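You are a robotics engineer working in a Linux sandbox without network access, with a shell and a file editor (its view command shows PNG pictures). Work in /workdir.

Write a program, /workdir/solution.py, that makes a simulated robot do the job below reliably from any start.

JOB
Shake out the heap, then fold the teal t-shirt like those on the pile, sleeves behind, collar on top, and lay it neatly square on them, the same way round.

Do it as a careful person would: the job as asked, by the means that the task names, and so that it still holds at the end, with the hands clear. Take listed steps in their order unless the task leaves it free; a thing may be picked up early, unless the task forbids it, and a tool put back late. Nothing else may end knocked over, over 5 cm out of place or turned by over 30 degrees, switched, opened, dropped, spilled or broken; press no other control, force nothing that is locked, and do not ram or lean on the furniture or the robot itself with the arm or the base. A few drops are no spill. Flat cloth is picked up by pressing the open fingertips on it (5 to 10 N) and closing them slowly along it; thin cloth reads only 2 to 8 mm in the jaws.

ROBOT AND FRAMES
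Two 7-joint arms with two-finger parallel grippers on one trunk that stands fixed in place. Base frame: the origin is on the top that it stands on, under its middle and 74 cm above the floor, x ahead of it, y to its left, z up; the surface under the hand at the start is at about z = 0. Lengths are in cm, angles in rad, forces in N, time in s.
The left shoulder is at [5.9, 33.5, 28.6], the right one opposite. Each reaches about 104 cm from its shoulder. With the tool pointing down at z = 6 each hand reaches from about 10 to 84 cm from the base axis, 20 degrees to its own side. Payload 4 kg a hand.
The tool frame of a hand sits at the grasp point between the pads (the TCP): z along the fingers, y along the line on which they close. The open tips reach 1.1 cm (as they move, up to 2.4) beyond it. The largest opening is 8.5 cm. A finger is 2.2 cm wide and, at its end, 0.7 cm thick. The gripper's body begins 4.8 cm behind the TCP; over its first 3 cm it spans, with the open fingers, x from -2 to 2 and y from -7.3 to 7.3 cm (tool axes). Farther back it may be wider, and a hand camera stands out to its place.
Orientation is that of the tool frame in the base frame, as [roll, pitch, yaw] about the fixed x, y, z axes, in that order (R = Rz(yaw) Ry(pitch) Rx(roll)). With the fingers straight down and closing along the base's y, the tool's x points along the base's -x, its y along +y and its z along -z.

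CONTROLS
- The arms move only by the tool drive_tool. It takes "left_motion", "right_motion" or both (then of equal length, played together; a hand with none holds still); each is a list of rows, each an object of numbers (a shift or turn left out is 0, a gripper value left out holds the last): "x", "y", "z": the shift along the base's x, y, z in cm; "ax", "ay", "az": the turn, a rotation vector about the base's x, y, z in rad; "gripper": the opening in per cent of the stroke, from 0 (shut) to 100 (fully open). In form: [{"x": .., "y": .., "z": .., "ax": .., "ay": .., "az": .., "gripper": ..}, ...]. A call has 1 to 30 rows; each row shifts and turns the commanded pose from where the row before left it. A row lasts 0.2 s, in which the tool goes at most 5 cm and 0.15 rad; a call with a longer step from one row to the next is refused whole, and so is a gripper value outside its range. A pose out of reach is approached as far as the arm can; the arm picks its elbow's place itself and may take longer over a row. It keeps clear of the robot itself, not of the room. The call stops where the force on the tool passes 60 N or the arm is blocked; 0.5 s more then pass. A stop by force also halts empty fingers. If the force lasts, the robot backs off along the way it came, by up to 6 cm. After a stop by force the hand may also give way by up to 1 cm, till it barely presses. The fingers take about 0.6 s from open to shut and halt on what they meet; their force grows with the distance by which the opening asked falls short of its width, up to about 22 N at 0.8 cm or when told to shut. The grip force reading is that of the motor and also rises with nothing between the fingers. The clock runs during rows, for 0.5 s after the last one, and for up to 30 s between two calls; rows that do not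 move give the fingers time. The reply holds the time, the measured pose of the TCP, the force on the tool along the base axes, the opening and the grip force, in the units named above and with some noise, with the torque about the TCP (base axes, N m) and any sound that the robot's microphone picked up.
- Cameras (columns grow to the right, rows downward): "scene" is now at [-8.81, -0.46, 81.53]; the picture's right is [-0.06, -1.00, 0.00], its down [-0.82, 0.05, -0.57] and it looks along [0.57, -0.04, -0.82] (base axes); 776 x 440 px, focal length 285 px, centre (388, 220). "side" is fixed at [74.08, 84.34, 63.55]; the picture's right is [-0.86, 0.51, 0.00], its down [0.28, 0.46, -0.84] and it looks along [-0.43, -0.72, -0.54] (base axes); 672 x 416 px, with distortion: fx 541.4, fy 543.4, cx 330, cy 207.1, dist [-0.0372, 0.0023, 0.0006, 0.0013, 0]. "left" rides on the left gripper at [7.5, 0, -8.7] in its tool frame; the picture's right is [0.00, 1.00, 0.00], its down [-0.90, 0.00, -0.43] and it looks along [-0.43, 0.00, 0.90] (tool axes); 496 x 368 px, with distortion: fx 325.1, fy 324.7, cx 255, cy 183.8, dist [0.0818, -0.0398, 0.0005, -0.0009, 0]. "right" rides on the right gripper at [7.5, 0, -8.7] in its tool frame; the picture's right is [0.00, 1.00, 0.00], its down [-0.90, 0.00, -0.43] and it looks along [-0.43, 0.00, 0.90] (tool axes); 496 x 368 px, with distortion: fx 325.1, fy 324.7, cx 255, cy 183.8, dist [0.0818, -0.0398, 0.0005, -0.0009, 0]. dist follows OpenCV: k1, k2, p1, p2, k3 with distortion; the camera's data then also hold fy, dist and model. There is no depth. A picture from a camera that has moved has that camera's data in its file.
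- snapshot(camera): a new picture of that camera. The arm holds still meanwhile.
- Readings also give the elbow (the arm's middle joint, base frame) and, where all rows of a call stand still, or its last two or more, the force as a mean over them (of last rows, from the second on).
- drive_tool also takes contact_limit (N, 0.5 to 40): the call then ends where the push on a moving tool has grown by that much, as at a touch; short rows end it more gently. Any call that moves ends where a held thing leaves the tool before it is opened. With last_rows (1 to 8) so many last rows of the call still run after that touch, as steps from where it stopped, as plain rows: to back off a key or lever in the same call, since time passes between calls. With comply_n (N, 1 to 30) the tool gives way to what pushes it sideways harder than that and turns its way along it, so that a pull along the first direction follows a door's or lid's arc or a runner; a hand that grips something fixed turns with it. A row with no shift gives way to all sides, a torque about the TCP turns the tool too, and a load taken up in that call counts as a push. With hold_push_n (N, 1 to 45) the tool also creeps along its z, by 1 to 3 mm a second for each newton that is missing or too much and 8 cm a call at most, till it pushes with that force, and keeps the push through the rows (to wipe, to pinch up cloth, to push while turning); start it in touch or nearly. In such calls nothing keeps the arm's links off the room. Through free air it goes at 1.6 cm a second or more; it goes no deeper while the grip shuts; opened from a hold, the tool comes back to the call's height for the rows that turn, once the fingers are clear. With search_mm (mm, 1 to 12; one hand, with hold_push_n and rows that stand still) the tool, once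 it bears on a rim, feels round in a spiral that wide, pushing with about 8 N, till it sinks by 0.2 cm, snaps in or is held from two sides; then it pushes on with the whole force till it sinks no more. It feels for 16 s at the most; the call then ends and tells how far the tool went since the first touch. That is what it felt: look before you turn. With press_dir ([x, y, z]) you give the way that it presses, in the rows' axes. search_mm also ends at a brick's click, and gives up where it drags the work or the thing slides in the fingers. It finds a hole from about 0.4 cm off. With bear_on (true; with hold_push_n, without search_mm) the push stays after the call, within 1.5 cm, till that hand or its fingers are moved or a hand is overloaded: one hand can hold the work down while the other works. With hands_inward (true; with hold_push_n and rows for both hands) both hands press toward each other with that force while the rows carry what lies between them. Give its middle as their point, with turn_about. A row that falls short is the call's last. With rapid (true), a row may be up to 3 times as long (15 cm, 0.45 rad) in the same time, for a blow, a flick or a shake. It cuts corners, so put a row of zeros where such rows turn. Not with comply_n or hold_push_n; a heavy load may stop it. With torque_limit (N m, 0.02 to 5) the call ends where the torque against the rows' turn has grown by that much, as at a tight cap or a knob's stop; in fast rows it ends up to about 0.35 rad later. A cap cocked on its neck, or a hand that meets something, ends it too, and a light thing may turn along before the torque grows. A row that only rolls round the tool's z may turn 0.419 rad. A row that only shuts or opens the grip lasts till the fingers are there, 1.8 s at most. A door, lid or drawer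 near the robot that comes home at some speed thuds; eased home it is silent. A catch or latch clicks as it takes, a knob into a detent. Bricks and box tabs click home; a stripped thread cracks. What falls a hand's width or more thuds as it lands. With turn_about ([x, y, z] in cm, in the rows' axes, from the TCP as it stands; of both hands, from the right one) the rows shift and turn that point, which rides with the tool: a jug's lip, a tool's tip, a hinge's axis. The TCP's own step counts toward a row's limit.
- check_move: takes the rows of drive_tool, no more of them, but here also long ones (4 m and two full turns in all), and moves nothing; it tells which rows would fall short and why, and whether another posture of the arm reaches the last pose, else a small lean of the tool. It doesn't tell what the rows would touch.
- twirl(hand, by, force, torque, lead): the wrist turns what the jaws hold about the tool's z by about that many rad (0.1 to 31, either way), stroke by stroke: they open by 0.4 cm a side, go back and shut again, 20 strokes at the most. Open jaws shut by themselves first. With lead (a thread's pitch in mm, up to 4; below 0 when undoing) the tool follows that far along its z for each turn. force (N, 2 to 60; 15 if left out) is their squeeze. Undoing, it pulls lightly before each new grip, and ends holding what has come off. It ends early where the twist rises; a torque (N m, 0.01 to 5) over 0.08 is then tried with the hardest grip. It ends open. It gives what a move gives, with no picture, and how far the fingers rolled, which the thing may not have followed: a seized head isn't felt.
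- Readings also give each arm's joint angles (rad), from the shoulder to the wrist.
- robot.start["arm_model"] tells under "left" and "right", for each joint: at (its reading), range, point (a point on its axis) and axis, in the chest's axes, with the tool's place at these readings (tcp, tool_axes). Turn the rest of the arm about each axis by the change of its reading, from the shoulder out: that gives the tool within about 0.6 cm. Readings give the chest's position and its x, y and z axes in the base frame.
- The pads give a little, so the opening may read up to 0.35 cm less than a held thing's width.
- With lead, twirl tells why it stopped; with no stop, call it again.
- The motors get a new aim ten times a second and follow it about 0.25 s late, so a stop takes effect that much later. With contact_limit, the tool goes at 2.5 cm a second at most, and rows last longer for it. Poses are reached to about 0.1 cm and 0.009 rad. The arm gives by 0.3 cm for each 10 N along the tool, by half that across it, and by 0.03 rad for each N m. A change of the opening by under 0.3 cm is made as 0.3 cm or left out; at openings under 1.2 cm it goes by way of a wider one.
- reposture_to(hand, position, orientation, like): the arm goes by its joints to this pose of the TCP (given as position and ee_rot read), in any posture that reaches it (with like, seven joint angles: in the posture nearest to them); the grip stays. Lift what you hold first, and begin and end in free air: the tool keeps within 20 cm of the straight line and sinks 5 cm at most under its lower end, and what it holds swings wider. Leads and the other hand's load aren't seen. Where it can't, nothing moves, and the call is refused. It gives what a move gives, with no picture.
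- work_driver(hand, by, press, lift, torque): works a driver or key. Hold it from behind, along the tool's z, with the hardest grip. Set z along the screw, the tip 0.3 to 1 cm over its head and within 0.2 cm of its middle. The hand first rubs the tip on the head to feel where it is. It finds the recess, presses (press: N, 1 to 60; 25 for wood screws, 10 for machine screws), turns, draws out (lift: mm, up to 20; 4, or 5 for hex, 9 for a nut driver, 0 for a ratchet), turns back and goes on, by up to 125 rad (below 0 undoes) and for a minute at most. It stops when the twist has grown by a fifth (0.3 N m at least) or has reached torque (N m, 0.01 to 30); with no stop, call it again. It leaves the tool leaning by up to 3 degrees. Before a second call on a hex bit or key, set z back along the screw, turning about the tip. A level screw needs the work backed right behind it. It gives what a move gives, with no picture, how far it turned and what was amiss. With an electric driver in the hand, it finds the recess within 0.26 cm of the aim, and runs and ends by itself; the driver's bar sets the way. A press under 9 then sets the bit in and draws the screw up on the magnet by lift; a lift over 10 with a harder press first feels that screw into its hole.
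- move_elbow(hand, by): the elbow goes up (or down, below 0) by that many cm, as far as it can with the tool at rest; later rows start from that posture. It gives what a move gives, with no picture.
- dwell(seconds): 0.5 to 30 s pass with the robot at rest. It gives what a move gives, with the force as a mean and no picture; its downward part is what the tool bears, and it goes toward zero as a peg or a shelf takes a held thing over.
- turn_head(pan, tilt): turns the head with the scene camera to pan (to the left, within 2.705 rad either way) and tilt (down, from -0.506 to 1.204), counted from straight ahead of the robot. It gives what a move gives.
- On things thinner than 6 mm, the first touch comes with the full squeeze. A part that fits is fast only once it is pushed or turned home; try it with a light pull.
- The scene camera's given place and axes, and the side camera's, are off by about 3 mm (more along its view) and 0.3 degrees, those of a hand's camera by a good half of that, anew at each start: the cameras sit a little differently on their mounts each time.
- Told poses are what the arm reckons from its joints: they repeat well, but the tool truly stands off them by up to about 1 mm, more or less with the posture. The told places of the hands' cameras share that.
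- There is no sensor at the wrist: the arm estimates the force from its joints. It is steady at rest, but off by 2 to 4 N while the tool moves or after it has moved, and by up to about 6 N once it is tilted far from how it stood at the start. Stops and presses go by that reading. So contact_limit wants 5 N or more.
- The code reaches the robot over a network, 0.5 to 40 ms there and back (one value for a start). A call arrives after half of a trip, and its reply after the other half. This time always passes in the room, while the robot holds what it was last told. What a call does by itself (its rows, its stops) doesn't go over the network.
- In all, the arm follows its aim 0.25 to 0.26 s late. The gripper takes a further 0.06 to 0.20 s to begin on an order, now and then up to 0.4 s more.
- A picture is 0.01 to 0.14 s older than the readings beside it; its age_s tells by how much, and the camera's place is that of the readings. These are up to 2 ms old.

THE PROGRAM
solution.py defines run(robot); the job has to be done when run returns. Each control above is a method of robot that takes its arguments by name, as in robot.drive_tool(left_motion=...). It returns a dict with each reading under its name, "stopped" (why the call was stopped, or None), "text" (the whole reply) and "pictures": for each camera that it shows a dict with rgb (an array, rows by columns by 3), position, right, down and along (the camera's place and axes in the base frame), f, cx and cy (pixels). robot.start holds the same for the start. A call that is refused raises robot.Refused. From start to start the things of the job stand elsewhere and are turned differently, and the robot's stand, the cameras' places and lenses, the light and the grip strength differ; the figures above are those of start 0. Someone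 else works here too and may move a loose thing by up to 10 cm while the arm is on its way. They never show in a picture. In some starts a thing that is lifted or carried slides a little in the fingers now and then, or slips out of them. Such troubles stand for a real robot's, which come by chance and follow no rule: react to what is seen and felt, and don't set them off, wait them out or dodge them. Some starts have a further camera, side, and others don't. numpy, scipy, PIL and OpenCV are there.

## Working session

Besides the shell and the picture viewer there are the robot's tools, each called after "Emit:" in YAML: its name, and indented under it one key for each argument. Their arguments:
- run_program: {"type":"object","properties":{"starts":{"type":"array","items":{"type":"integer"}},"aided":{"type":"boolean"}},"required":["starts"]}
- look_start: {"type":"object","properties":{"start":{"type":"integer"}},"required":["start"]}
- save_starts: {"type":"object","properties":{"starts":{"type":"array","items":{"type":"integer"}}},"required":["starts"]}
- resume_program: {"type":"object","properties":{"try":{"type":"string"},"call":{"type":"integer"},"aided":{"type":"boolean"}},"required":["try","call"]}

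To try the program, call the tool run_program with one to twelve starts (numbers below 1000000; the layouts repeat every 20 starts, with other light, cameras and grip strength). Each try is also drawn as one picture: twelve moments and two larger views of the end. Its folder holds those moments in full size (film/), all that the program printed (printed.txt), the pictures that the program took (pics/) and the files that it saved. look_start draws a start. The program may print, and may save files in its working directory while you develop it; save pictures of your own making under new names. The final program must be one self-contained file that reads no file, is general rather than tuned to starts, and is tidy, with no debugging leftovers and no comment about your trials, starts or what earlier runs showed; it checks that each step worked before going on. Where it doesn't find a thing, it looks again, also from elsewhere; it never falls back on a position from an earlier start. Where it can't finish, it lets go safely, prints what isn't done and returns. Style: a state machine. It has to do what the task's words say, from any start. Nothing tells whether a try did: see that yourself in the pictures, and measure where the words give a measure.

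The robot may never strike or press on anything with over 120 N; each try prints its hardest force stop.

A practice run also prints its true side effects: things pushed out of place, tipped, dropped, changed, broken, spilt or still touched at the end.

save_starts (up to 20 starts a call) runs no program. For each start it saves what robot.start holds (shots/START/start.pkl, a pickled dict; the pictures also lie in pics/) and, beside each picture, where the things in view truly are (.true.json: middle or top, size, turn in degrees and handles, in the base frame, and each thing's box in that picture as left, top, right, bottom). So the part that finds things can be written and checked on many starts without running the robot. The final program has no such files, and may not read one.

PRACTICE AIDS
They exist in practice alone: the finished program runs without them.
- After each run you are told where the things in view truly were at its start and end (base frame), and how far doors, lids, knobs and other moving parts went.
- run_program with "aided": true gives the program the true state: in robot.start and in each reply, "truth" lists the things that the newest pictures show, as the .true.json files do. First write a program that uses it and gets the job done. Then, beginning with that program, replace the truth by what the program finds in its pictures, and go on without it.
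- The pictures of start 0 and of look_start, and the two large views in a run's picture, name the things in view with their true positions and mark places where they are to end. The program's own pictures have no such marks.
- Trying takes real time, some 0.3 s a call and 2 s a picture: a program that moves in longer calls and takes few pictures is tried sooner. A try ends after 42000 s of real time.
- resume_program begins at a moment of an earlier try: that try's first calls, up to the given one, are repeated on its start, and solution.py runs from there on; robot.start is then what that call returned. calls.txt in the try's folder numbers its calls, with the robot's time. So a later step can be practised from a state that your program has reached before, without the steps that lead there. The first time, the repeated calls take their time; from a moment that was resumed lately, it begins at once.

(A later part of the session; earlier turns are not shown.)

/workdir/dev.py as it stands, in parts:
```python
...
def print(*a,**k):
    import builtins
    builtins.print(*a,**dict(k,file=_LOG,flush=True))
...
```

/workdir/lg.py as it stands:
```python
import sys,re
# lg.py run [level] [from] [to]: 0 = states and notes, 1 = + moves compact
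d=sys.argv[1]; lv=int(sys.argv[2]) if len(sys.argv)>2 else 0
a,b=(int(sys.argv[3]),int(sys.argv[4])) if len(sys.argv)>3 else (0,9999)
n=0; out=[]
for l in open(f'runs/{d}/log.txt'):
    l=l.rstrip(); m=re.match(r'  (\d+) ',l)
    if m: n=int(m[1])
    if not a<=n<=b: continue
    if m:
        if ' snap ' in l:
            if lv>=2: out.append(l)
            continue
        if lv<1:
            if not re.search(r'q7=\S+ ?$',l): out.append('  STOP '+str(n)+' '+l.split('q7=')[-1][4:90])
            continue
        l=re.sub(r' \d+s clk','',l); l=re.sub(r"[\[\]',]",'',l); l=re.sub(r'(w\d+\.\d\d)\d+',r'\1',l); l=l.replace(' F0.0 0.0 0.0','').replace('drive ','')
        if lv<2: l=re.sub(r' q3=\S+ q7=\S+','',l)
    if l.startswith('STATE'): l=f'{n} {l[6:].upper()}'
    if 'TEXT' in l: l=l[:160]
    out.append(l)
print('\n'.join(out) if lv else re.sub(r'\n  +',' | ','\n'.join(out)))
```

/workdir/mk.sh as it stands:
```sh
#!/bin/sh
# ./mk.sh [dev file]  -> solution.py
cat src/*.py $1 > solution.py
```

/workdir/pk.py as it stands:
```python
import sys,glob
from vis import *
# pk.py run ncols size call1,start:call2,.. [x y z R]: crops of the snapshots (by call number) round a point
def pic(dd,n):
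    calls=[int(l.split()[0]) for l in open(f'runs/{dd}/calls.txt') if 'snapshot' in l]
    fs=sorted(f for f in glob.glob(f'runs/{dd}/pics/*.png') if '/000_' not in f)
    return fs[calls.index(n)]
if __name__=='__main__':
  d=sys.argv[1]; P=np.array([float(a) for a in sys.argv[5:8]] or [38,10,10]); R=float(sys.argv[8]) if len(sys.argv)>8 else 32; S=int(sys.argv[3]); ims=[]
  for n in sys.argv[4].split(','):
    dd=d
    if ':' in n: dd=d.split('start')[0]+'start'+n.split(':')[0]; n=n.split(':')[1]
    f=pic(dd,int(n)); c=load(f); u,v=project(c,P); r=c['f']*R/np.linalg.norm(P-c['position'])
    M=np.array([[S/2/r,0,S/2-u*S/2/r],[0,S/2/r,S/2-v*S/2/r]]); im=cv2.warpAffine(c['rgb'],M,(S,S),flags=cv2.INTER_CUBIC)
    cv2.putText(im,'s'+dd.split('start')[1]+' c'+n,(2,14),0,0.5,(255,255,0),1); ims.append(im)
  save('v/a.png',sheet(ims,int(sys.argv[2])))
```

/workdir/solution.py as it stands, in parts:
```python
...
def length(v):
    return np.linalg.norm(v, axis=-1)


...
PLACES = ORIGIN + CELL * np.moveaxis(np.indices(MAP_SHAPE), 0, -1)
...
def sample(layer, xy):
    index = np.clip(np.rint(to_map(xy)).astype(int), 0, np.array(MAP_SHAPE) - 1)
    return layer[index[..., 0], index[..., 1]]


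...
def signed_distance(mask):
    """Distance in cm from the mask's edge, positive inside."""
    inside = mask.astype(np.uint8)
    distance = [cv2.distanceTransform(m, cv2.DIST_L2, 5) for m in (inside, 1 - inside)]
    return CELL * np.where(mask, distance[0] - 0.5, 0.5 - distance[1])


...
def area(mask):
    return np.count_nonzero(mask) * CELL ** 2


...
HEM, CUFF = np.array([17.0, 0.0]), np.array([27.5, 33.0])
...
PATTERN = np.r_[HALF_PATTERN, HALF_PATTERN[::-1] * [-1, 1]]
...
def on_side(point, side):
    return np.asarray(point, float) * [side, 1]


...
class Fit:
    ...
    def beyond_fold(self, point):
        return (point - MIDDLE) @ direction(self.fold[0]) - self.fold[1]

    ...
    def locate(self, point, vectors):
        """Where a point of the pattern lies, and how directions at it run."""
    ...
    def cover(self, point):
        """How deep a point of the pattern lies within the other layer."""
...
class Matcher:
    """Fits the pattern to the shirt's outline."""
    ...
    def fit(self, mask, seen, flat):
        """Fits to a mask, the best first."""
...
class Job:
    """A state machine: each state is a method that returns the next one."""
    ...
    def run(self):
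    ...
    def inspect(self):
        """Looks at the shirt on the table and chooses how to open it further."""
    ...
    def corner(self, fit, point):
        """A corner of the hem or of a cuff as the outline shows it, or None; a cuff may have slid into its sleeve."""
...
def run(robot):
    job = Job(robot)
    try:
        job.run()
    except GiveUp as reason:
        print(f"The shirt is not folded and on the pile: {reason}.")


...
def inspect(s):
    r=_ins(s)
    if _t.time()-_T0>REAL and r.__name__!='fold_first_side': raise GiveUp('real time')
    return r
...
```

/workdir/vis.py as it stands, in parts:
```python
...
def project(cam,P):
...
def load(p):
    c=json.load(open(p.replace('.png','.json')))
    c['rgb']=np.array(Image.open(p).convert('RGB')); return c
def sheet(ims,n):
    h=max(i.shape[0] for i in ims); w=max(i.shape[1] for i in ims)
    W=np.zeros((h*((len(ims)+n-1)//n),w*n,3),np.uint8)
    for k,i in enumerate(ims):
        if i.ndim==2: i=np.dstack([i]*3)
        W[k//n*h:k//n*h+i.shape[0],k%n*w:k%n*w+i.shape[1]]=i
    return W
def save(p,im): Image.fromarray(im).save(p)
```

```bash
cd /workdir && cat > t23.py <<'E'
import sys
from vis import *
from pk import pic
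ims=[]
for a in sys.argv[2:]:
    dd,ns=a.split(':'); dd=dd.replace('s','_start')
    for n in ns.split(','):
        c=load(pic(dd,int(n))); im=c['rgb']; s=368/im.shape[0]; im=cv2.resize(im,None,fx=s,fy=s); w=im.shape[1]; im=np.ascontiguousarray(im[:,(w-496)//2:(w-496)//2+496])
        cv2.putText(im,f'{dd} c{n}',(2,14),0,0.5,(255,255,0),1); ims.append(im)
save('v/a.png',sheet(ims,int(sys.argv[1])))
E
python t23.py 3 019s25:63,64,66,67,69,70
```

```text
(no output)
```

View /workdir/v/a.png

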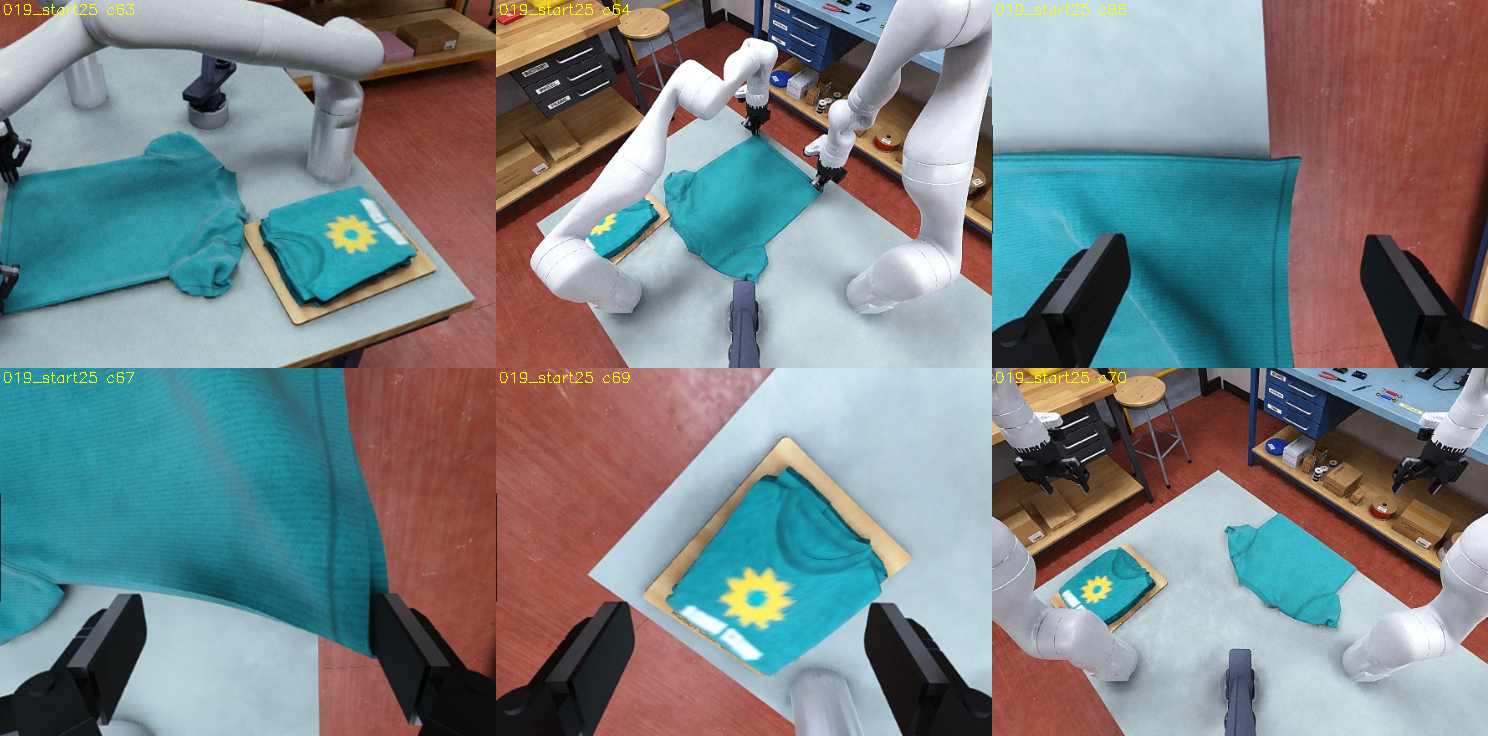

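```bash
cd /workdir && for a in 25:250:257 25:276:283 29:110:117 30:48:55 33:37:45 38:200:207 39:214:221; do IFS=: read s f t <<< "$a"; echo "== $s"; python lg.py 019_start$s 1 $f $t | grep -E "rapid|contac|hold_p" | head -4 | tail -3 | cut -c1-220; done; python - <<'E'
import glob,re,numpy as np
for b in ('019',):
  for d in sorted(glob.glob(f'runs/{b}_start*')):
    st=None; o=[]
    for l in open(d+'/log.txt'):
        if l.startswith('STATE'): st=l.split()[1]
        m=re.match(r'  (\d+) \d+s clk \S+ drive (\d+) (\[.*?\]) l\[(.*?)\] w(\S+) F\[(.*?)\].* r\[(.*?)\] w(\S+) F\[(.*?)\] q3=\S+ q7=\S+ ?(.*)',l)
        if m and 'contac' in m[3]:
            a,b_=(np.array(eval(m[i])) for i in (4,7)); o.append(f"{st[:3]}{np.linalg.norm(a-b_):.0f}"+('*' if m[10].strip() else '')+('!' if min(float(m[5]),float(m[8]))<.08 else ''))
    print(d[-2:],*o)
E
```

```text
== 25
  252 423.3 16 hold_p press_ l16.3 -7.8 2.7 w0.43 F0.0 0.6 6.7 r47.5 -18.4 2.6 w0.36 F2.1 0.3 6.9
  253 427.1 10 rapid l43.4 18.1 56.3 w0.4 F-0.9 -1.4 -0.7 r43.3 -18.1 56.3 w0.32 F3.4 2.0 1.8
  256 429.3 7 contac l43.4 20.6 56.1 w0.4 F-0.3 -0.3 -1.1 r43.4 -20.6 56.4 w0.0 F1.4 -0.1 1.3 stopped in row 7 (right hand): the force on the tool changed by as much as was asked; the commanded pose now lies on the rows 
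== 25
  278 468.9 16 hold_p press_ l27.4 -2.2 2.6 w0.4 F2.3 -0.3 6.5 r40.2 -17.4 2.6 w0.4 F0.5 0.4 6.7
  279 473.2 14 rapid l43.2 12.1 56.3 w0.4 F0.7 -9.7 -2.2 r43.2 -12.0 56.4 w0.36 F1.0 9.1 0.5
  282 474.7 18 contac l43.2 12.8 56.3 w0.36 F0.3 -1.2 0.2 r43.2 -12.6 56.3 w0.04 F2.2 0.5 0.5 stopped in row 4 (left hand): the force on the tool changed by as much as was asked; the commanded pose now lies on the rows l
== 29
  112 208.1 16 hold_p press_ l57.7 8.1 2.7 w0.64 F-1.9 1.8 7.1 r49.7 -17.0 2.8 w0.56 F0.1 0.1 7.8
  113 211.1 8 rapid l43.6 13.1 52.0 w0.32 F0.4 1.7 -1.3 r43.4 -13.2 52.2 w0.52 F1.5 -0.7 -1.4
  116 213.4 10 contac l43.6 15.9 52.0 w0.32 F-0.7 1.6 -0.6 r43.5 -16.0 52.3 w0.0 F0.9 -0.8 -0.2 stopped in row 8 (right hand): the force on the tool changed by as much as was asked; the commanded pose now lies on the row
== 30
  50 102.2 16 hold_p press_ l61.4 -0.4 2.6 w0.36 F-2.0 0.8 7.6 r40.2 -21.0 2.6 w0.43 F0.2 2.1 6.5
  51 105.3 8 rapid l43.7 13.2 52.0 w0.36 F-1.0 0.0 0.2 r43.5 -13.2 52.4 w0.36 F-0.1 -1.0 1.1
  54 107.9 10 contac l43.6 17.8 52.0 w0.36 F-0.3 -0.5 -0.1 r43.6 -17.8 52.4 w0.0 F0.4 0.4 2.1 stopped in row 10 (right hand): the held thing left the tool; the commanded pose is now the measured one
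== 33
  39 84.4 17 hold_p press_ l68.5 17.8 2.8 w0.81 F0.0 0.3 7.3 r25.4 7.7 2.6 w0.65 F1.0 -0.6 8.0
  40 87.7 9 rapid l43.9 21.3 46.3 w0.68 F0.6 2.5 0.6 r44.0 -21.4 46.2 w0.59 F1.3 -0.5 -0.8
  43 90.9 14 contac l43.9 27.8 46.2 w0.0 F0.7 -0.1 0.7 r44.0 -28.0 46.2 w0.59 F0.3 -0.2 -1.3 stopped in row 14 (left hand): the held thing left the tool; the commanded pose is now the measured one
== 38
  202 365.9 16 hold_p press_ l14.3 -6.3 2.8 w0.33 F0.6 2.8 7.1 r46.2 -15.7 2.6 w0.48 F0.3 1.4 6.5
  203 370.6 10 rapid l43.4 18.1 56.3 w0.33 F-1.3 0.5 -1.0 r43.2 -18.2 56.0 w0.41 F0.6 2.0 -1.2
  206 372.6 7 contac l43.4 21.3 56.3 w0.33 F0.8 -0.2 -1.7 r43.2 -21.3 56.1 w0.0 F2.4 1.2 -1.5 stopped in row 7 (right hand): the held thing left the tool; the commanded pose is now the measured one
== 39
  216 360.5 16 hold_p press_ l19.6 -2.2 2.7 w0.76 F-1.5 -1.6 7.5 r42.3 -27.0 2.7 w0.44 F0.1 -1.1 7.2
  217 363.4 9 rapid l43.3 18.1 56.3 w0.71 F-2.9 -1.4 -0.9 r43.2 -18.2 56.2 w0.44 F-2.1 -0.1 0.3
  220 365.4 7 contac l43.4 21.3 56.2 w0.71 F-1.9 -3.1 0.1 r43.3 -21.4 56.2 w0.0 F-1.6 -0.6 0.1 stopped in row 7 (right hand): the held thing left the tool; the commanded pose is now the measured one
20 str56 spr40* smo35
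21 str51* smo35
25 str52* smo36 str55 spr43 smo36 smo36 spr42 str55 spr41*! spr25*!
26 str48* str53* spr43 spr39* str50*
27 str55 spr43 smo36
29 str55 spr41* spr38* smo32*! str52* spr43 smo34* smo35 spr41*
30 str51* smo36*! str55 spr42 smo33*
31 str50* smo35*
32 str52* str51* str48* smo35
33 str56*! str51* str56 str53* spr41* smo34* spr40* smo35
38 str55 str53* spr43 str55 spr43*! str56
39 str50* str56 spr42* spr42* spr41* smo35 smo35* spr43*! str55* spr42
```

```bash
cd /workdir && cat src/b_see.py; sed -n 1,196p src/a_geo.py | grep -n "^def \|^[A-Z_, ]* = "
```

```text
# ---------------------------------------------------------------- seeing
# Pictures are laid flat onto a map of the table: index [i, j] is the place ORIGIN + CELL * (i, j).

CELL = 0.25
ORIGIN = np.array([-15.0, -75.0])
MAP_SHAPE = (440, 600)
PLACES = ORIGIN + CELL * np.moveaxis(np.indices(MAP_SHAPE), 0, -1)


def to_map(xy):
    return (np.asarray(xy, float) - ORIGIN) / CELL


def sample(layer, xy):
    index = np.clip(np.rint(to_map(xy)).astype(int), 0, np.array(MAP_SHAPE) - 1)
    return layer[index[..., 0], index[..., 1]]


def filled(polygon):
    mask = np.zeros(MAP_SHAPE, np.uint8)
    cv2.fillPoly(mask, [np.rint(to_map(polygon)[:, ::-1] * 16).astype(np.int32)], 1, shift=4)
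    return mask > 0


def disc(radius):
    size = 2 * int(round(radius / CELL)) + 1
    return cv2.getStructuringElement(cv2.MORPH_ELLIPSE, (size, size))


def morph(mask, operation, radius):
    return cv2.morphologyEx(mask.astype(np.uint8), operation, disc(radius)) > 0


def signed_distance(mask):
    """Distance in cm from the mask's edge, positive inside."""
    inside = mask.astype(np.uint8)
    distance = [cv2.distanceTransform(m, cv2.DIST_L2, 5) for m in (inside, 1 - inside)]
    return CELL * np.where(mask, distance[0] - 0.5, 0.5 - distance[1])


def blobs(mask, least_area):
    """The connected parts of a mask with their holes filled, largest first."""
    contours, _ = cv2.findContours(mask.astype(np.uint8), cv2.RETR_EXTERNAL, cv2.CHAIN_APPROX_NONE)
    parts = []
    for contour in sorted(contours, key=cv2.contourArea, reverse=True):
        if cv2.contourArea(contour) * CELL ** 2 >= least_area:
            parts.append(cv2.drawContours(np.zeros(mask.shape, np.uint8), [contour], 0, 1, -1) > 0)
    return parts


def outline(mask):
    contours, _ = cv2.findContours(mask.astype(np.uint8), cv2.RETR_EXTERNAL, cv2.CHAIN_APPROX_NONE)
    return ORIGIN + CELL * np.concatenate(contours)[:, 0, ::-1]


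def hull(points):
    return cv2.convexHull(np.asarray(points, np.float32))[:, 0].astype(float)


def area(mask):
    return np.count_nonzero(mask) * CELL ** 2


def project(picture, xyz):
    """Column, row and depth of points in a picture."""
    offset = np.asarray(xyz, float) - picture["position"]
    depth = offset @ np.asarray(picture["along"])
    ahead = np.maximum(depth, 1.0)
    x, y = offset @ np.asarray(picture["right"]) / ahead, offset @ np.asarray(picture["down"]) / ahead
    lost = depth < 1.0
    if picture.get("dist") is not None:
        k1, k2, p1, p2, k3 = picture["dist"]
        r2 = x * x + y * y
        lost = lost | (r2 > 1.4)
        gain = 1 + r2 * (k1 + r2 * (k2 + r2 * k3))
        x, y = (x * gain + 2 * p1 * x * y + p2 * (r2 + 2 * x * x),
                y * gain + p1 * (r2 + 2 * y * y) + 2 * p2 * x * y)
    column = picture["cx"] + picture["f"] * x
    row = picture["cy"] + picture.get("fy", picture["f"]) * y
    return np.where(lost, -1e3, column), np.where(lost, -1e3, row), depth


def unblocked(picture, spheres, on_hand):
    """The pixels of a picture that neither the spheres nor a hand camera's open fingers hide."""
    free = np.ones(picture["rgb"].shape[:2], np.uint8)
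    pinhole = dict(picture, dist=None)
    for sphere in spheres:
        sight = sphere[:3] - picture["position"]
        across = unit(np.cross(sight, picture["right"]))
        turn = np.linspace(0, 2 * np.pi, 12, endpoint=False)[:, None]
        rim = sphere[:3] + 1.15 * sphere[3] * (np.cos(turn) * across
                                               + np.sin(turn) * unit(np.cross(sight, across)))
        column, row, depth = project(pinhole, rim)
        if depth.min() > 8:
            cv2.fillConvexPoly(free, np.rint(np.c_[column, row]).astype(np.int32), 0)
    if on_hand:
        row, column = np.indices(free.shape)
        free[(row > picture["cy"] + 0.11 * picture["f"])
             & (np.abs(column - picture["cx"]) > 0.29 * picture["f"])] = 0
    free[:2] = free[-2:] = free[:, :2] = free[:, -2:] = 0
    return free


def without(picture, corners):
    """The picture with the convex body that has these corners blanked out."""
    column, row, _ = project(dict(picture, dist=None), corners)
    free = picture["free"].copy()
    cv2.fillConvexPoly(free, np.rint(hull(np.c_[column, row])).astype(np.int32), 0)
    return dict(picture, free=free)


def resample(picture, xyz):
    """Colours that a picture shows at the points xyz (rows, columns, 3), and where it shows any."""
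    column, row, _ = (a.astype(np.float32) for a in project(picture, xyz))
    colour = cv2.remap(picture["rgb"], column, row, cv2.INTER_LINEAR)
    seen = cv2.remap(picture["free"], column, row, cv2.INTER_NEAREST) > 0
    return cv2.GaussianBlur(colour.astype(np.float32), (0, 0), 0.7) + 1, seen


def is_teal(colour):
    r, g, b = np.moveaxis(colour, -1, 0)
    return (r < 0.62 * np.minimum(g, b)) & (g > 22) & (b < 1.4 * g) & (g < 1.3 * b)


def is_yellow(colour):
    r, g, b = np.moveaxis(colour, -1, 0)
    return (b < 0.64 * g) & (b * r < 0.64 * g * g) & (r > 0.8 * g) & (r < 1.4 * g) & (g > 60)


def is_wood(colour):
    r, g, b = np.moveaxis(colour, -1, 0)
    return (r > 1.03 * g) & (r < 1.6 * g) & (b < 0.88 * g) & (r > 1.28 * b)


class View:
    """Pictures laid flat at a height; the first picture that shows a place counts."""

    def __init__(self, pictures, height):
        self.colour = np.ones(MAP_SHAPE + (3,), np.float32)
        self.seen = np.zeros(MAP_SHAPE, bool)
        for picture in reversed(pictures):
            colour, seen = resample(picture, at_height(PLACES, height))
            self.colour[seen] = colour[seen]
            self.seen |= seen
        self.teal = is_teal(self.colour) & self.seen
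        self.yellow = is_yellow(self.colour) & self.seen


def find_table(view):
    """The table top: the hull of the even grey that lies in front of the mast."""
    chroma = view.colour / view.colour[..., 1:2]
    near = view.seen & ~view.teal & (length(PLACES - [18, 0]) < 22)
    tint, level = np.median(chroma[near], 0), np.median(view.colour[near][:, 1])
    grey = (view.seen & (np.abs(chroma - tint).max(-1) < 0.09)
            & (np.abs(np.log(view.colour[..., 1] / level)) < 0.55))
    parts = [p for p in blobs(morph(grey, cv2.MORPH_OPEN, 1.5), 100) if (p & near).any()]
    return filled(hull(np.concatenate([outline(p) for p in parts]))) if parts else None


def rectangle(mask):
    """Middle, angle and sizes of the rectangle that fits a mask, unmoved by small ears."""
    points = PLACES[mask]
    some = points[::5]

    def extent(cloud, angle):
        return np.percentile(turned(cloud, -angle), [2, 98], axis=0)

    angles = np.radians(np.arange(0, 90, 3.0))
    for step in (0.5, None):
        angle = min(angles, key=lambda a: np.prod(np.diff(extent(some, a), axis=0)))
        if step:
            angles = angle + np.radians(np.arange(-3, 3.1, step))
    low, high = extent(points, angle)
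    return turned((low + high) / 2, angle), angle, (high - low) / 0.96
10:HANDS = ("left", "right")
15:def unit(v):
20:def heading_of(v):
25:def direction(angle):
29:def left_of(v):
34:def wrap(angle):
38:def turned(points, angle):
43:def at_height(xy, z):
48:def length(v):
56:SHOULDER = {"left": np.array([6.0, 33.0, 28.6]), "right": np.array([6.0, -33.0, 28.6])}
57:UPPER_ARM, FOREARM, WRIST_TO_TIP, TCP_TO_TIP = 42.1, 31.4, 33.8, 2.4
58:CAMERA_ON_HAND, CAMERA_TILT = np.array([7.5, 0.0, -11.1]), 0.445
59:MAST = np.array([[0.0, 0, 3, 6.5], [2.0, 0, 9, 5.5]]
63:def poses(xy, z, heading=0.0, lean=(0.0, 0.0)):
69:def shifted(pose, xy=(0.0, 0.0), z=0.0):
73:def lean_towards(xy, angle):
78:def pointing(lean):
84:def tool_axes(pose):
94:def azimuth(hand, pose):
98:def elbow_for(hand, wrist):
108:def reaching(hand, pose):
121:def in_reach(hand, pose):
129:def finer(path):
135:def arm_spheres(hand, pose, elbow=None):
149:def gap_between(a, b):
156:def ease(paths):
177:def each_way(tracks, first):
191:def best_margin(tracks, firsts=HANDS):
195:def both_hands(tracks, first):
```

```bash
cd /workdir && cat > t24.py <<'E'
import sys,re,glob
from vis import *
from pk import pic
# t24.py ncols run:pinchcall ... : the hanging shirt as the scene camera sees it (vertical plane through both hands)
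ims=[]
for a in sys.argv[2:]:
    dd,n=a.split(':'); n=int(n); dd=dd.replace('s','_start')
    rows=[]; 
    for l in open(f'runs/{dd}/log.txt'):
        m=re.match(r'  (\d+) \d+s clk \S+ drive (\d+) (\[.*?\]) l(\[.*?\]) w(\S+) F.* r(\[.*?\]) w',l)
        if m and int(m[1])>n: rows.append((int(m[1]),np.array(eval(m[4])),np.array(eval(m[6]))))
    calls=[int(l.split()[0]) for l in open(f'runs/{dd}/calls.txt') if 'snapshot' in l]
    sc=[k for k in calls if 'scene' in pic(dd,k)]
    for k0,L,R in rows[2:4]:
        k=min(k for k in sc if k>k0); c=load(pic(dd,k))
        if k0==rows[2][0]:
            e=(R-L)/np.linalg.norm(R-L); U,Z=np.meshgrid(np.arange(-36,36,.25),np.arange(60,-8,-.25)); P=(L+R)/2+U[...,None]*e; P[...,2]=Z
            u,v=project(c,P); im=cv2.remap(c['rgb'],u.astype(np.float32),v.astype(np.float32),cv2.INTER_CUBIC); im=np.clip(im*1.35,0,255).astype(np.uint8)
            cv2.putText(im,f'{a} d{np.linalg.norm(R-L):.0f}',(2,12),0,0.45,(255,255,0),1); ims.append(im)
save('v/a.png',sheet(ims,int(sys.argv[1])))
E
python t24.py 6 019s27:78 019s39:264 019s20:64 019s30:99 019s29:231 019s29:160 019s39:100 019s39:123 019s39:146 019s29:87 019s25:123 019s38:143 019s33:172 019s29:64 019s25:193 019s33:220 019s25:147 019s39:169
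```

```text
(no output)
```

View /workdir/v/a.png

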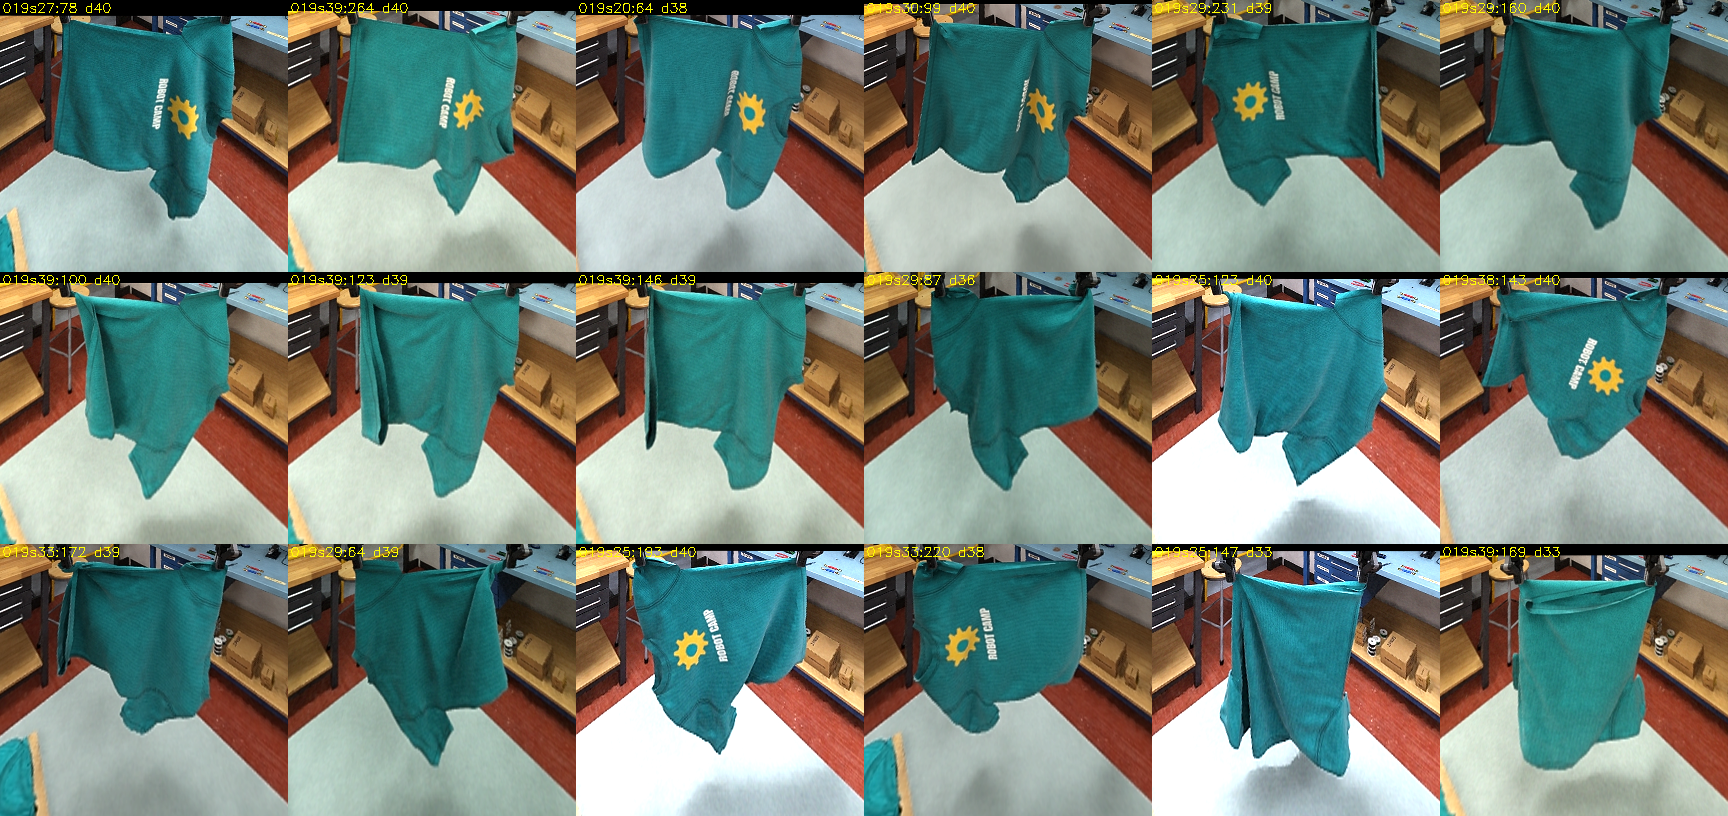

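```bash
cd /workdir && cat t3.py && cat > t25.py <<'E'
import sys,glob,pickle,re
import numpy as np
from multiprocessing import Pool
import subprocess; subprocess.run(['./mk.sh'])
from solution import *
M=Matcher()
def one(f):
    v=pickle.load(open(f,'rb'))
    if v['shirt'] is None or area(v['shirt'])<0.45*cv2.contourArea(PATTERN.astype(np.float32)) or not v['T']: return None
    h=[x for x in v['hist'] if x!='let_go']
    if h[-2] not in('stretch','spread','smooth'): return None
    flat=M.fit(v['shirt'],v['seen'],True)[0]; fold=M.fit(v['shirt'],v['seen'],False)
    return f,flat,fold
if __name__=='__main__':
    fs=[f for b in('010','013','015','019') for f in sorted(glob.glob(f'runs/{b}_start*/view_*inspect.pkl'))]
    with Pool(4) as p: r=[x for x in p.map(one,fs) if x]
    pickle.dump(r,open('v/fits.pkl','wb')); print(len(fs),len(r))
E
nproc; time python t25.py
```

```text
import runpy,json,sys,numpy as np,os,time
os.system('./mk.sh'); globals().update({k:v for k,v in runpy.run_path('solution.py').items() if not k.startswith('__')})
def planner(i):
    T=json.load(open(f'shots/{i}/pics/000_scene.true.json'))['things']
    pile=Pile(np.array(T[1]['centre'][:2]),np.radians(T[1]['yaw']+90),np.array([22.9,20.4]),4.3,None)
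    table=np.array([[81,-7],[23,-63],[-65,26],[-7,82.]]) if i==6 else np.array([[83,10],[-5,-78],[-65,-18],[23,70.]])
    return Planner(filled(table),pile),pile
if __name__=='__main__':
  for i in (3,0):
    t=time.time(); P,pile=planner(i); print('start',i,round(time.time()-t,1),'s',len(P.flat_merit),'best flat',P.flat_merit.max().round(1))
    for first in HANDS:
        for side in (1,-1):
            out=[]
            for hl in (90,-90):
                for hr in (90,-90):
                    now={'left':reaching('left',poses((44,16),56,np.radians(hl))),'right':reaching('right',poses((44,-16),56,np.radians(hr)))}
                    m,paths,b=P.two_hand_lay(P.flats,spreading_tracks(side),P.flat_merit,first,now)
                    out.append(f'{m:5.1f} {np.degrees(P.flats.neck[b]):3.0f} {P.flats.middle[b]}')
            print(first,side,' | '.join(out))
2
457 195
real	0m19.611s
user	0m36.707s
sys	0m0.345s
```

```bash
cd /workdir && cat > t26.py <<'E'
import sys,glob,pickle,re,types
import numpy as np
from solution import *
r=pickle.load(open('v/fits.pkl','rb'))
rows=[]
for f,flat,fold in r:
    v=pickle.load(open(f,'rb')); fit=flat if flat.overlap>0.86 else fold[0]
    if fit.overlap<=0.82: continue
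    J=types.SimpleNamespace(shirt=v['shirt']); T=np.array(v['T']['own_corners'])[:,:2]
    cs=[];ok=True;d=[]
    for s in (1,-1):
        p=on_side(HEM,s); c=Job.corner(J,fit,p); bare=fit.cover(p)<-2.5 or abs(fit.beyond_fold(p))<3.5
        ok&=c is not None and bare; cs.append(c)
    if not ok: continue
    cs=np.array(cs); err=min(length(cs-T[:2]).max(),length(cs[::-1]-T[:2]).max())
    doubt=[length(fit.locate(on_side(HEM,s),[0,1])[0]-c) for s,c in zip((1,-1),cs)]
    # corner fullness: share of a 5 cm disc that is cloth
    full=[area(v['shirt']&(length(PLACES-c)<6))/(np.pi*36) for c in cs]
    mid=np.linspace(cs[0],cs[1],9); sd=sample(signed_distance(v['shirt']),mid)
    h=[x for x in v['hist'] if x!='let_go']
    rows.append((err,f"{f[5:8]}s{f.split('start')[1].split('/')[0]}#{f.split('view_')[1][:2]} {h[-2][:3]} e{err:.1f} d{length(cs[0]-cs[1]):.1f} db{max(doubt):.1f} fu{max(full):.2f} sd{sd.max():.1f} o{fit.overlap:.2f}{'F' if fit is flat else ''}"))
rows.sort()
import itertools
L=[x[1] for x in rows if x[0]>1.9]; G=[x[1] for x in rows if x[0]<=1.9]
print(len(G),len(L)); print('\n'.join(L))
A=np.array([[float(x) for x in re.findall(r'(?:d|db|fu|sd)(-?\d+\.\d+)',g)] for g in G]); print(np.percentile(A,[0,5,10,50,90,95,100],axis=0).round(2))
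E
python t26.py
```

```text
102 27
010s13#05 spr e1.9 d31.5 db2.2 fu0.30 sd1.1 o0.87F
010s15#05 spr e2.0 d31.9 db4.2 fu0.32 sd1.1 o0.87F
010s18#07 spr e2.1 d31.1 db2.6 fu0.28 sd0.4 o0.93F
010s13#06 spr e2.1 d31.7 db3.4 fu0.32 sd0.9 o0.92F
013s10#04 smo e2.3 d33.9 db2.1 fu0.31 sd0.6 o0.90F
010s18#06 spr e2.3 d25.7 db5.4 fu0.34 sd0.7 o0.88F
010s18#08 spr e2.3 d31.1 db2.3 fu0.30 sd0.9 o0.93F
013s9#06 smo e2.4 d33.1 db1.7 fu0.33 sd0.6 o0.95
019s29#11 smo e2.5 d32.8 db0.9 fu0.30 sd0.6 o0.90F
010s17#11 spr e2.6 d30.9 db2.5 fu0.32 sd0.9 o0.93F
019s29#10 smo e2.8 d32.6 db1.2 fu0.35 sd0.9 o0.89F
013s2#09 spr e3.1 d27.4 db5.7 fu0.37 sd2.6 o0.89F
019s38#14 str e3.6 d32.7 db2.7 fu0.32 sd0.6 o0.84
019s25#09 smo e3.7 d32.6 db1.6 fu0.36 sd0.8 o0.88F
010s15#09 spr e4.0 d31.0 db2.3 fu0.30 sd0.9 o0.91F
019s33#11 spr e4.2 d24.7 db5.6 fu0.29 sd0.7 o0.89F
019s29#12 spr e4.3 d29.3 db3.4 fu0.34 sd0.9 o0.93F
019s29#06 spr e4.3 d29.5 db4.6 fu0.46 sd2.3 o0.91F
019s25#10 smo e4.5 d34.4 db4.0 fu0.29 sd0.7 o0.89
013s10#05 smo e4.6 d34.8 db2.8 fu0.31 sd0.6 o0.86F
013s10#06 smo e4.8 d34.0 db3.4 fu0.31 sd0.4 o0.86F
019s25#08 spr e6.5 d31.3 db5.0 fu0.33 sd0.8 o0.90F
019s39#11 smo e7.4 d33.9 db5.0 fu0.30 sd0.4 o0.87F
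019s39#10 smo e7.4 d33.5 db4.0 fu0.29 sd0.8 o0.90
019s39#09 spr e8.7 d32.4 db5.4 fu0.33 sd0.2 o0.90F
015s13#10 spr e36.4 d29.2 db4.8 fu0.34 sd3.7 o0.83
010s14#03 str e45.9 d20.5 db1.8 fu0.30 sd0.2 o0.90
[[25.4   0.3   0.27  0.1 ]
 [29.81  0.7   0.27  0.1 ]
 [30.41  0.8   0.28  0.1 ]
 [33.05  1.8   0.3   0.6 ]
 [34.3   3.4   0.34  1.49]
 [34.79  4.2   0.35  1.69]
 [35.1   5.4   0.36  2.  ]]
```

```bash
cd /workdir && sed -n 52,196p src/a_geo.py; cat t7.py t17.py | head -70
```

```text
# ---------------------------------------------------------------- arm model
# A hand's pose is [x, y, z, heading, lean_x, lean_y]: the place of the shut fingertips, with the
# tool pointing down and its camera towards the heading, then turned by the level rotation lean.

SHOULDER = {"left": np.array([6.0, 33.0, 28.6]), "right": np.array([6.0, -33.0, 28.6])}
UPPER_ARM, FOREARM, WRIST_TO_TIP, TCP_TO_TIP = 42.1, 31.4, 33.8, 2.4
CAMERA_ON_HAND, CAMERA_TILT = np.array([7.5, 0.0, -11.1]), 0.445
MAST = np.array([[0.0, 0, 3, 6.5], [2.0, 0, 9, 5.5]]
                + [[-3 - z / 12, 0, z, 4.5] for z in range(14, 71, 7)])


def poses(xy, z, heading=0.0, lean=(0.0, 0.0)):
    xy, lean = np.asarray(xy, float), np.asarray(lean, float)
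    columns = np.broadcast_arrays(xy[..., 0], xy[..., 1], z, heading, lean[..., 0], lean[..., 1])
    return np.stack(columns, -1).astype(float)


def shifted(pose, xy=(0.0, 0.0), z=0.0):
    return pose + poses(xy, z)


def lean_towards(xy, angle):
    """The lean that swings the fingers by angle towards the level direction xy."""
    return -left_of(unit(xy)) * np.asarray(angle)[..., None]


def pointing(lean):
    """Where the fingers point at a lean."""
    angle = length(lean)
    return at_height(left_of(unit(lean)) * np.sin(angle)[..., None], -np.cos(angle))


def tool_axes(pose):
    """Rotation matrices of the tool for poses (..., 6)."""
    flat = pose.reshape(-1, 6)
    c, s = np.cos(flat[:, 3]), np.sin(flat[:, 3])
    zero = np.zeros_like(c)
    down = np.stack([c, s, zero, s, -c, zero, zero, zero, zero - 1], -1).reshape(-1, 3, 3)
    lean = Rotation.from_rotvec(at_height(flat[:, 4:], 0.0)).as_matrix()
    return (lean @ down).reshape(pose.shape[:-1] + (3, 3))


def azimuth(hand, pose):
    return heading_of(pose[..., :2] - SHOULDER[hand][:2])


def elbow_for(hand, wrist):
    """The elbow's highest place for a place of the wrist."""
    shoulder = SHOULDER[hand]
    line = unit(wrist - shoulder)
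    span = np.clip(length(wrist - shoulder), 12, UPPER_ARM + FOREARM - 0.1)[..., None]
    along = (span ** 2 + UPPER_ARM ** 2 - FOREARM ** 2) / (2 * span)
    upward = unit(np.array([0, 0, 1.0]) - line * line[..., 2:])
    return shoulder + line * along + upward * np.sqrt(np.maximum(UPPER_ARM ** 2 - along ** 2, 0))


def reaching(hand, pose):
    """Poses in the air lean outward as far as their height and distance demand."""
    extra = np.linspace(0, 1.4, 21)
    leans = pose[..., None, 4:] + lean_towards(direction(azimuth(hand, pose))[..., None, :], extra)
    fingers = pointing(leans)
    wrist = pose[..., None, :3] - WRIST_TO_TIP * fingers
    straight = np.sum(unit(wrist - elbow_for(hand, wrist)) * fingers, -1)
    excess = np.maximum(length(wrist - SHOULDER[hand]) - 70.0, 30 * (np.cos(1.86) - straight))
    choice = np.minimum(np.maximum(excess, 0).argmin(-1), np.select([pose[..., 2] > 5, pose[..., 2] > 0.7], [20, 4], 0))
    lean = np.take_along_axis(leans, choice[..., None, None], -2)[..., 0, :]
    return np.concatenate([pose[..., :4], lean], -1)


def in_reach(hand, pose):
    """The pose, moved towards or from the shoulder where the arm would be stretched or folded up."""
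    wrist = pose[..., :3] - WRIST_TO_TIP * pointing(pose[..., 4:]) - SHOULDER[hand]
    near, far = (np.sqrt(np.maximum(span ** 2 - wrist[..., 2] ** 2, 0)) for span in (25.5, 72.0))
    out = length(wrist[..., :2])
    return pose + poses(unit(wrist[..., :2]) * (np.clip(out, near, far) - out)[..., None], 0.0)


def finer(path):
    """A path (..., n, 6) with the middles of its stretches added."""
    return np.concatenate([path[..., :1, :], np.stack([(path[..., :-1, :] + path[..., 1:, :]) / 2, path[..., 1:, :]],
                                                      -2).reshape(path.shape[:-2] + (-1, 6))], -2)


def arm_spheres(hand, pose, elbow=None):
    """Spheres (..., n, 4) that cover an arm."""
    shoulder, tip, axes = SHOULDER[hand], pose[..., :3], tool_axes(pose)
    wrist = tip - WRIST_TO_TIP * axes[..., 2]
    elbow = elbow_for(hand, wrist) if elbow is None else elbow
    parts = [(np.broadcast_to(shoulder * [1, 1, f], tip.shape), 5.2) for f in (0.1, 0.4, 0.7, 1.0)]
    parts += [(shoulder + (elbow - shoulder) * f, 5.2) for f in (0.17, 0.34, 0.5, 0.67, 0.84, 1.0)]
    parts += [(elbow + (wrist - elbow) * f, 4.8) for f in (0.2, 0.4, 0.6, 0.8, 1.0)]
    for x, z, radius in ((0, -27.5, 4.6), (0, -21.5, 4.4), (0, -15.5, 4.2), (0, -9.5, 4.0),
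                         (0, -3.5, 2.2), (7.5, -12, 2.8), (5.0, -18.5, 3.6)):
        parts.append((tip + axes[..., 0] * x + axes[..., 2] * z, radius))
    return np.stack([at_height(centre, radius) for centre, radius in parts], -2)


def gap_between(a, b):
    a3, b3 = a[..., :3], b[..., :3]
    square = (np.sum(a3 ** 2, -1)[..., :, None] + np.sum(b3 ** 2, -1)[..., None, :]
              - 2 * a3 @ np.swapaxes(b3, -1, -2))
    return (np.sqrt(np.maximum(square, 0)) - a[..., :, None, 3] - b[..., None, :, 3]).min((-1, -2))


def ease(paths):
    """Least margin, in cm, to the limits of reach, joints and robot along paths {hand: (..., n, 6)}."""
    margins, bodies = [], []
    for hand, path in paths.items():
        axes = tool_axes(path)
        wrist = path[..., :3] - WRIST_TO_TIP * axes[..., 2]
        elbow = elbow_for(hand, wrist)
        span = length(wrist - SHOULDER[hand])
        fore = np.einsum("...i,...ij->...j", unit(wrist - elbow), axes)
        bend, roll = np.arccos(np.clip(fore[..., 2], -1, 1)), heading_of(fore)
        body = arm_spheres(hand, path, elbow)
        bodies.append(body)
        out = np.minimum(length(wrist[..., :2] - SHOULDER[hand][:2]), length(path[..., :2] - SHOULDER[hand][:2]))
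        margins += [span - 24.6, 2 * (72.5 - span), 25 * (2.0 - bend), out - 17.0,
                    15 * (2.95 - np.abs(np.unwrap(roll, axis=-1))),
                    gap_between(body[..., 4:, :], MAST), gap_between(body[..., 15:, :], body[..., :4, :]) - 1]
    if len(bodies) == 2:
        margins.append(gap_between(*bodies) - 2)
    return np.min(np.broadcast_arrays(*margins), axis=(0, -1))


def each_way(tracks, first):
    """The margins and the paths by hand of the ways to run two tracks (..., 2, n, 6), the first with the hand first.

    A track's heading runs along the cloth, so each camera may face either way."""
    hands = (first, HANDS[first == "left"])
    base = [reaching(hand, tracks[..., i, :, :]) for i, hand in enumerate(hands)]
    for flips in itertools.product((0.0, np.pi), repeat=2):
        paths = {hand: path + poses((0, 0), 0, flip) for hand, path, flip in zip(hands, base, flips)}
        margin = ease(paths)
        for hand, path in paths.items():
            margin = margin - 0.1 * np.abs(wrap(path[..., 3] - azimuth(hand, path))).max(-1)
        yield margin, paths


def best_margin(tracks, firsts=HANDS):
    return np.max([margin for first in firsts for margin, _ in each_way(tracks, first)], axis=0)


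def both_hands(tracks, first):
    return max(each_way(tracks, first), key=lambda way: way[0])
from t3 import *
import pickle,glob
def load_job(run,n,layout):
    v=pickle.load(open(glob.glob(f'runs/{run}/view_{n:02d}*')[0],'rb'))
    J=Job.__new__(Job); J.planner,J.pile=planner(layout); J.shirt=v['shirt']; J.matcher=M
    J.view=View([],0); J.view.seen=v['seen']; J.view.colour=v['colour']+1.; J.arms=Arms.__new__(Arms); return J,v
M=Matcher()
if __name__=='__main__':
    J,v=load_job('mock_3_1',2,3); J.face=1
    flat=M.fit(J.shirt,v['seen'],True)[0]; fit=min([flat]+M.fit(J.shirt,v['seen'],False),key=lambda f:f.cost)
    print(fit.overlap,fit.frame.middle,np.degrees(fit.frame.neck),fit.fold,[ (J.corner(fit,p,6.5),fit.cover(p),fit.beyond_fold(p)) for p in (HEM,-HEM)], v['T']['own_corners'])
    print(J.plan_hang(fit,BY_HEM))
from t6 import *
import pickle
def draw(P,pile,items,scale=1):
    im=np.zeros(MAP_SHAPE+(3,),np.uint8); im[P.on_table>0]=(90,90,90); im[P.room>0]=(170,170,170); im[filled(pile.footprint(0))]=(0,130,130)
    if hasattr(P,'hidden'): im[P.hidden&(P.room>0)]=(140,140,170)
    for c in [(0,0),(6,33),(6,-33)]: cv2.circle(im,tuple(int(v) for v in to_map(c)[::-1]),22,(30,30,30),-1)
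    for poly,col in items: cv2.polylines(im,[np.rint(to_map(poly)[:,::-1]).astype(np.int32)],True,col,2)
    return im[::-1,::-1]
if __name__=='__main__':
  ims=[]
  for i in [int(a) for a in sys.argv[1].split(',')]:
    P,pile=planner(i); F=lambda p,k=0:Frame(p[0].middle[k],p[0].neck[k])
    print(i,'best merits lanes,sheets,flats,spreads',[round(p[1][0],1) for p in (P.lanes,P.sheets,P.flats,P.spreads)],'fold',np.round(list(P.folding_margins(P.best_flat)),1),P.best_flat.middle,np.degrees(P.best_flat.neck),P.first)
    items=[(F(P.sheets).to_table(SHEET),(255,0,0)),(F(P.flats).to_table(PATTERN),(0,255,0)),(F(P.spreads).to_table(PATTERN),(255,255,0))]
    ims.append(draw(P,pile,items)); items=[]
    for h,c in zip(HANDS,((255,0,255),(0,0,255))):
        p=P.lane(h); print('  lane',h,p[0,:3].round(),p[-3,:2].round(),ease({h:finer(p),HANDS[h=='left']:PARKED[HANDS[h=='left']][None]}).round(1)); items.append((p[:-2,:2],c))
    ims.append(draw(P,pile,items))
  from PIL import Image
  Image.fromarray(np.vstack([np.hstack(ims[k:k+2]) for k in range(0,len(ims),2)])).save('v/a.png')
```

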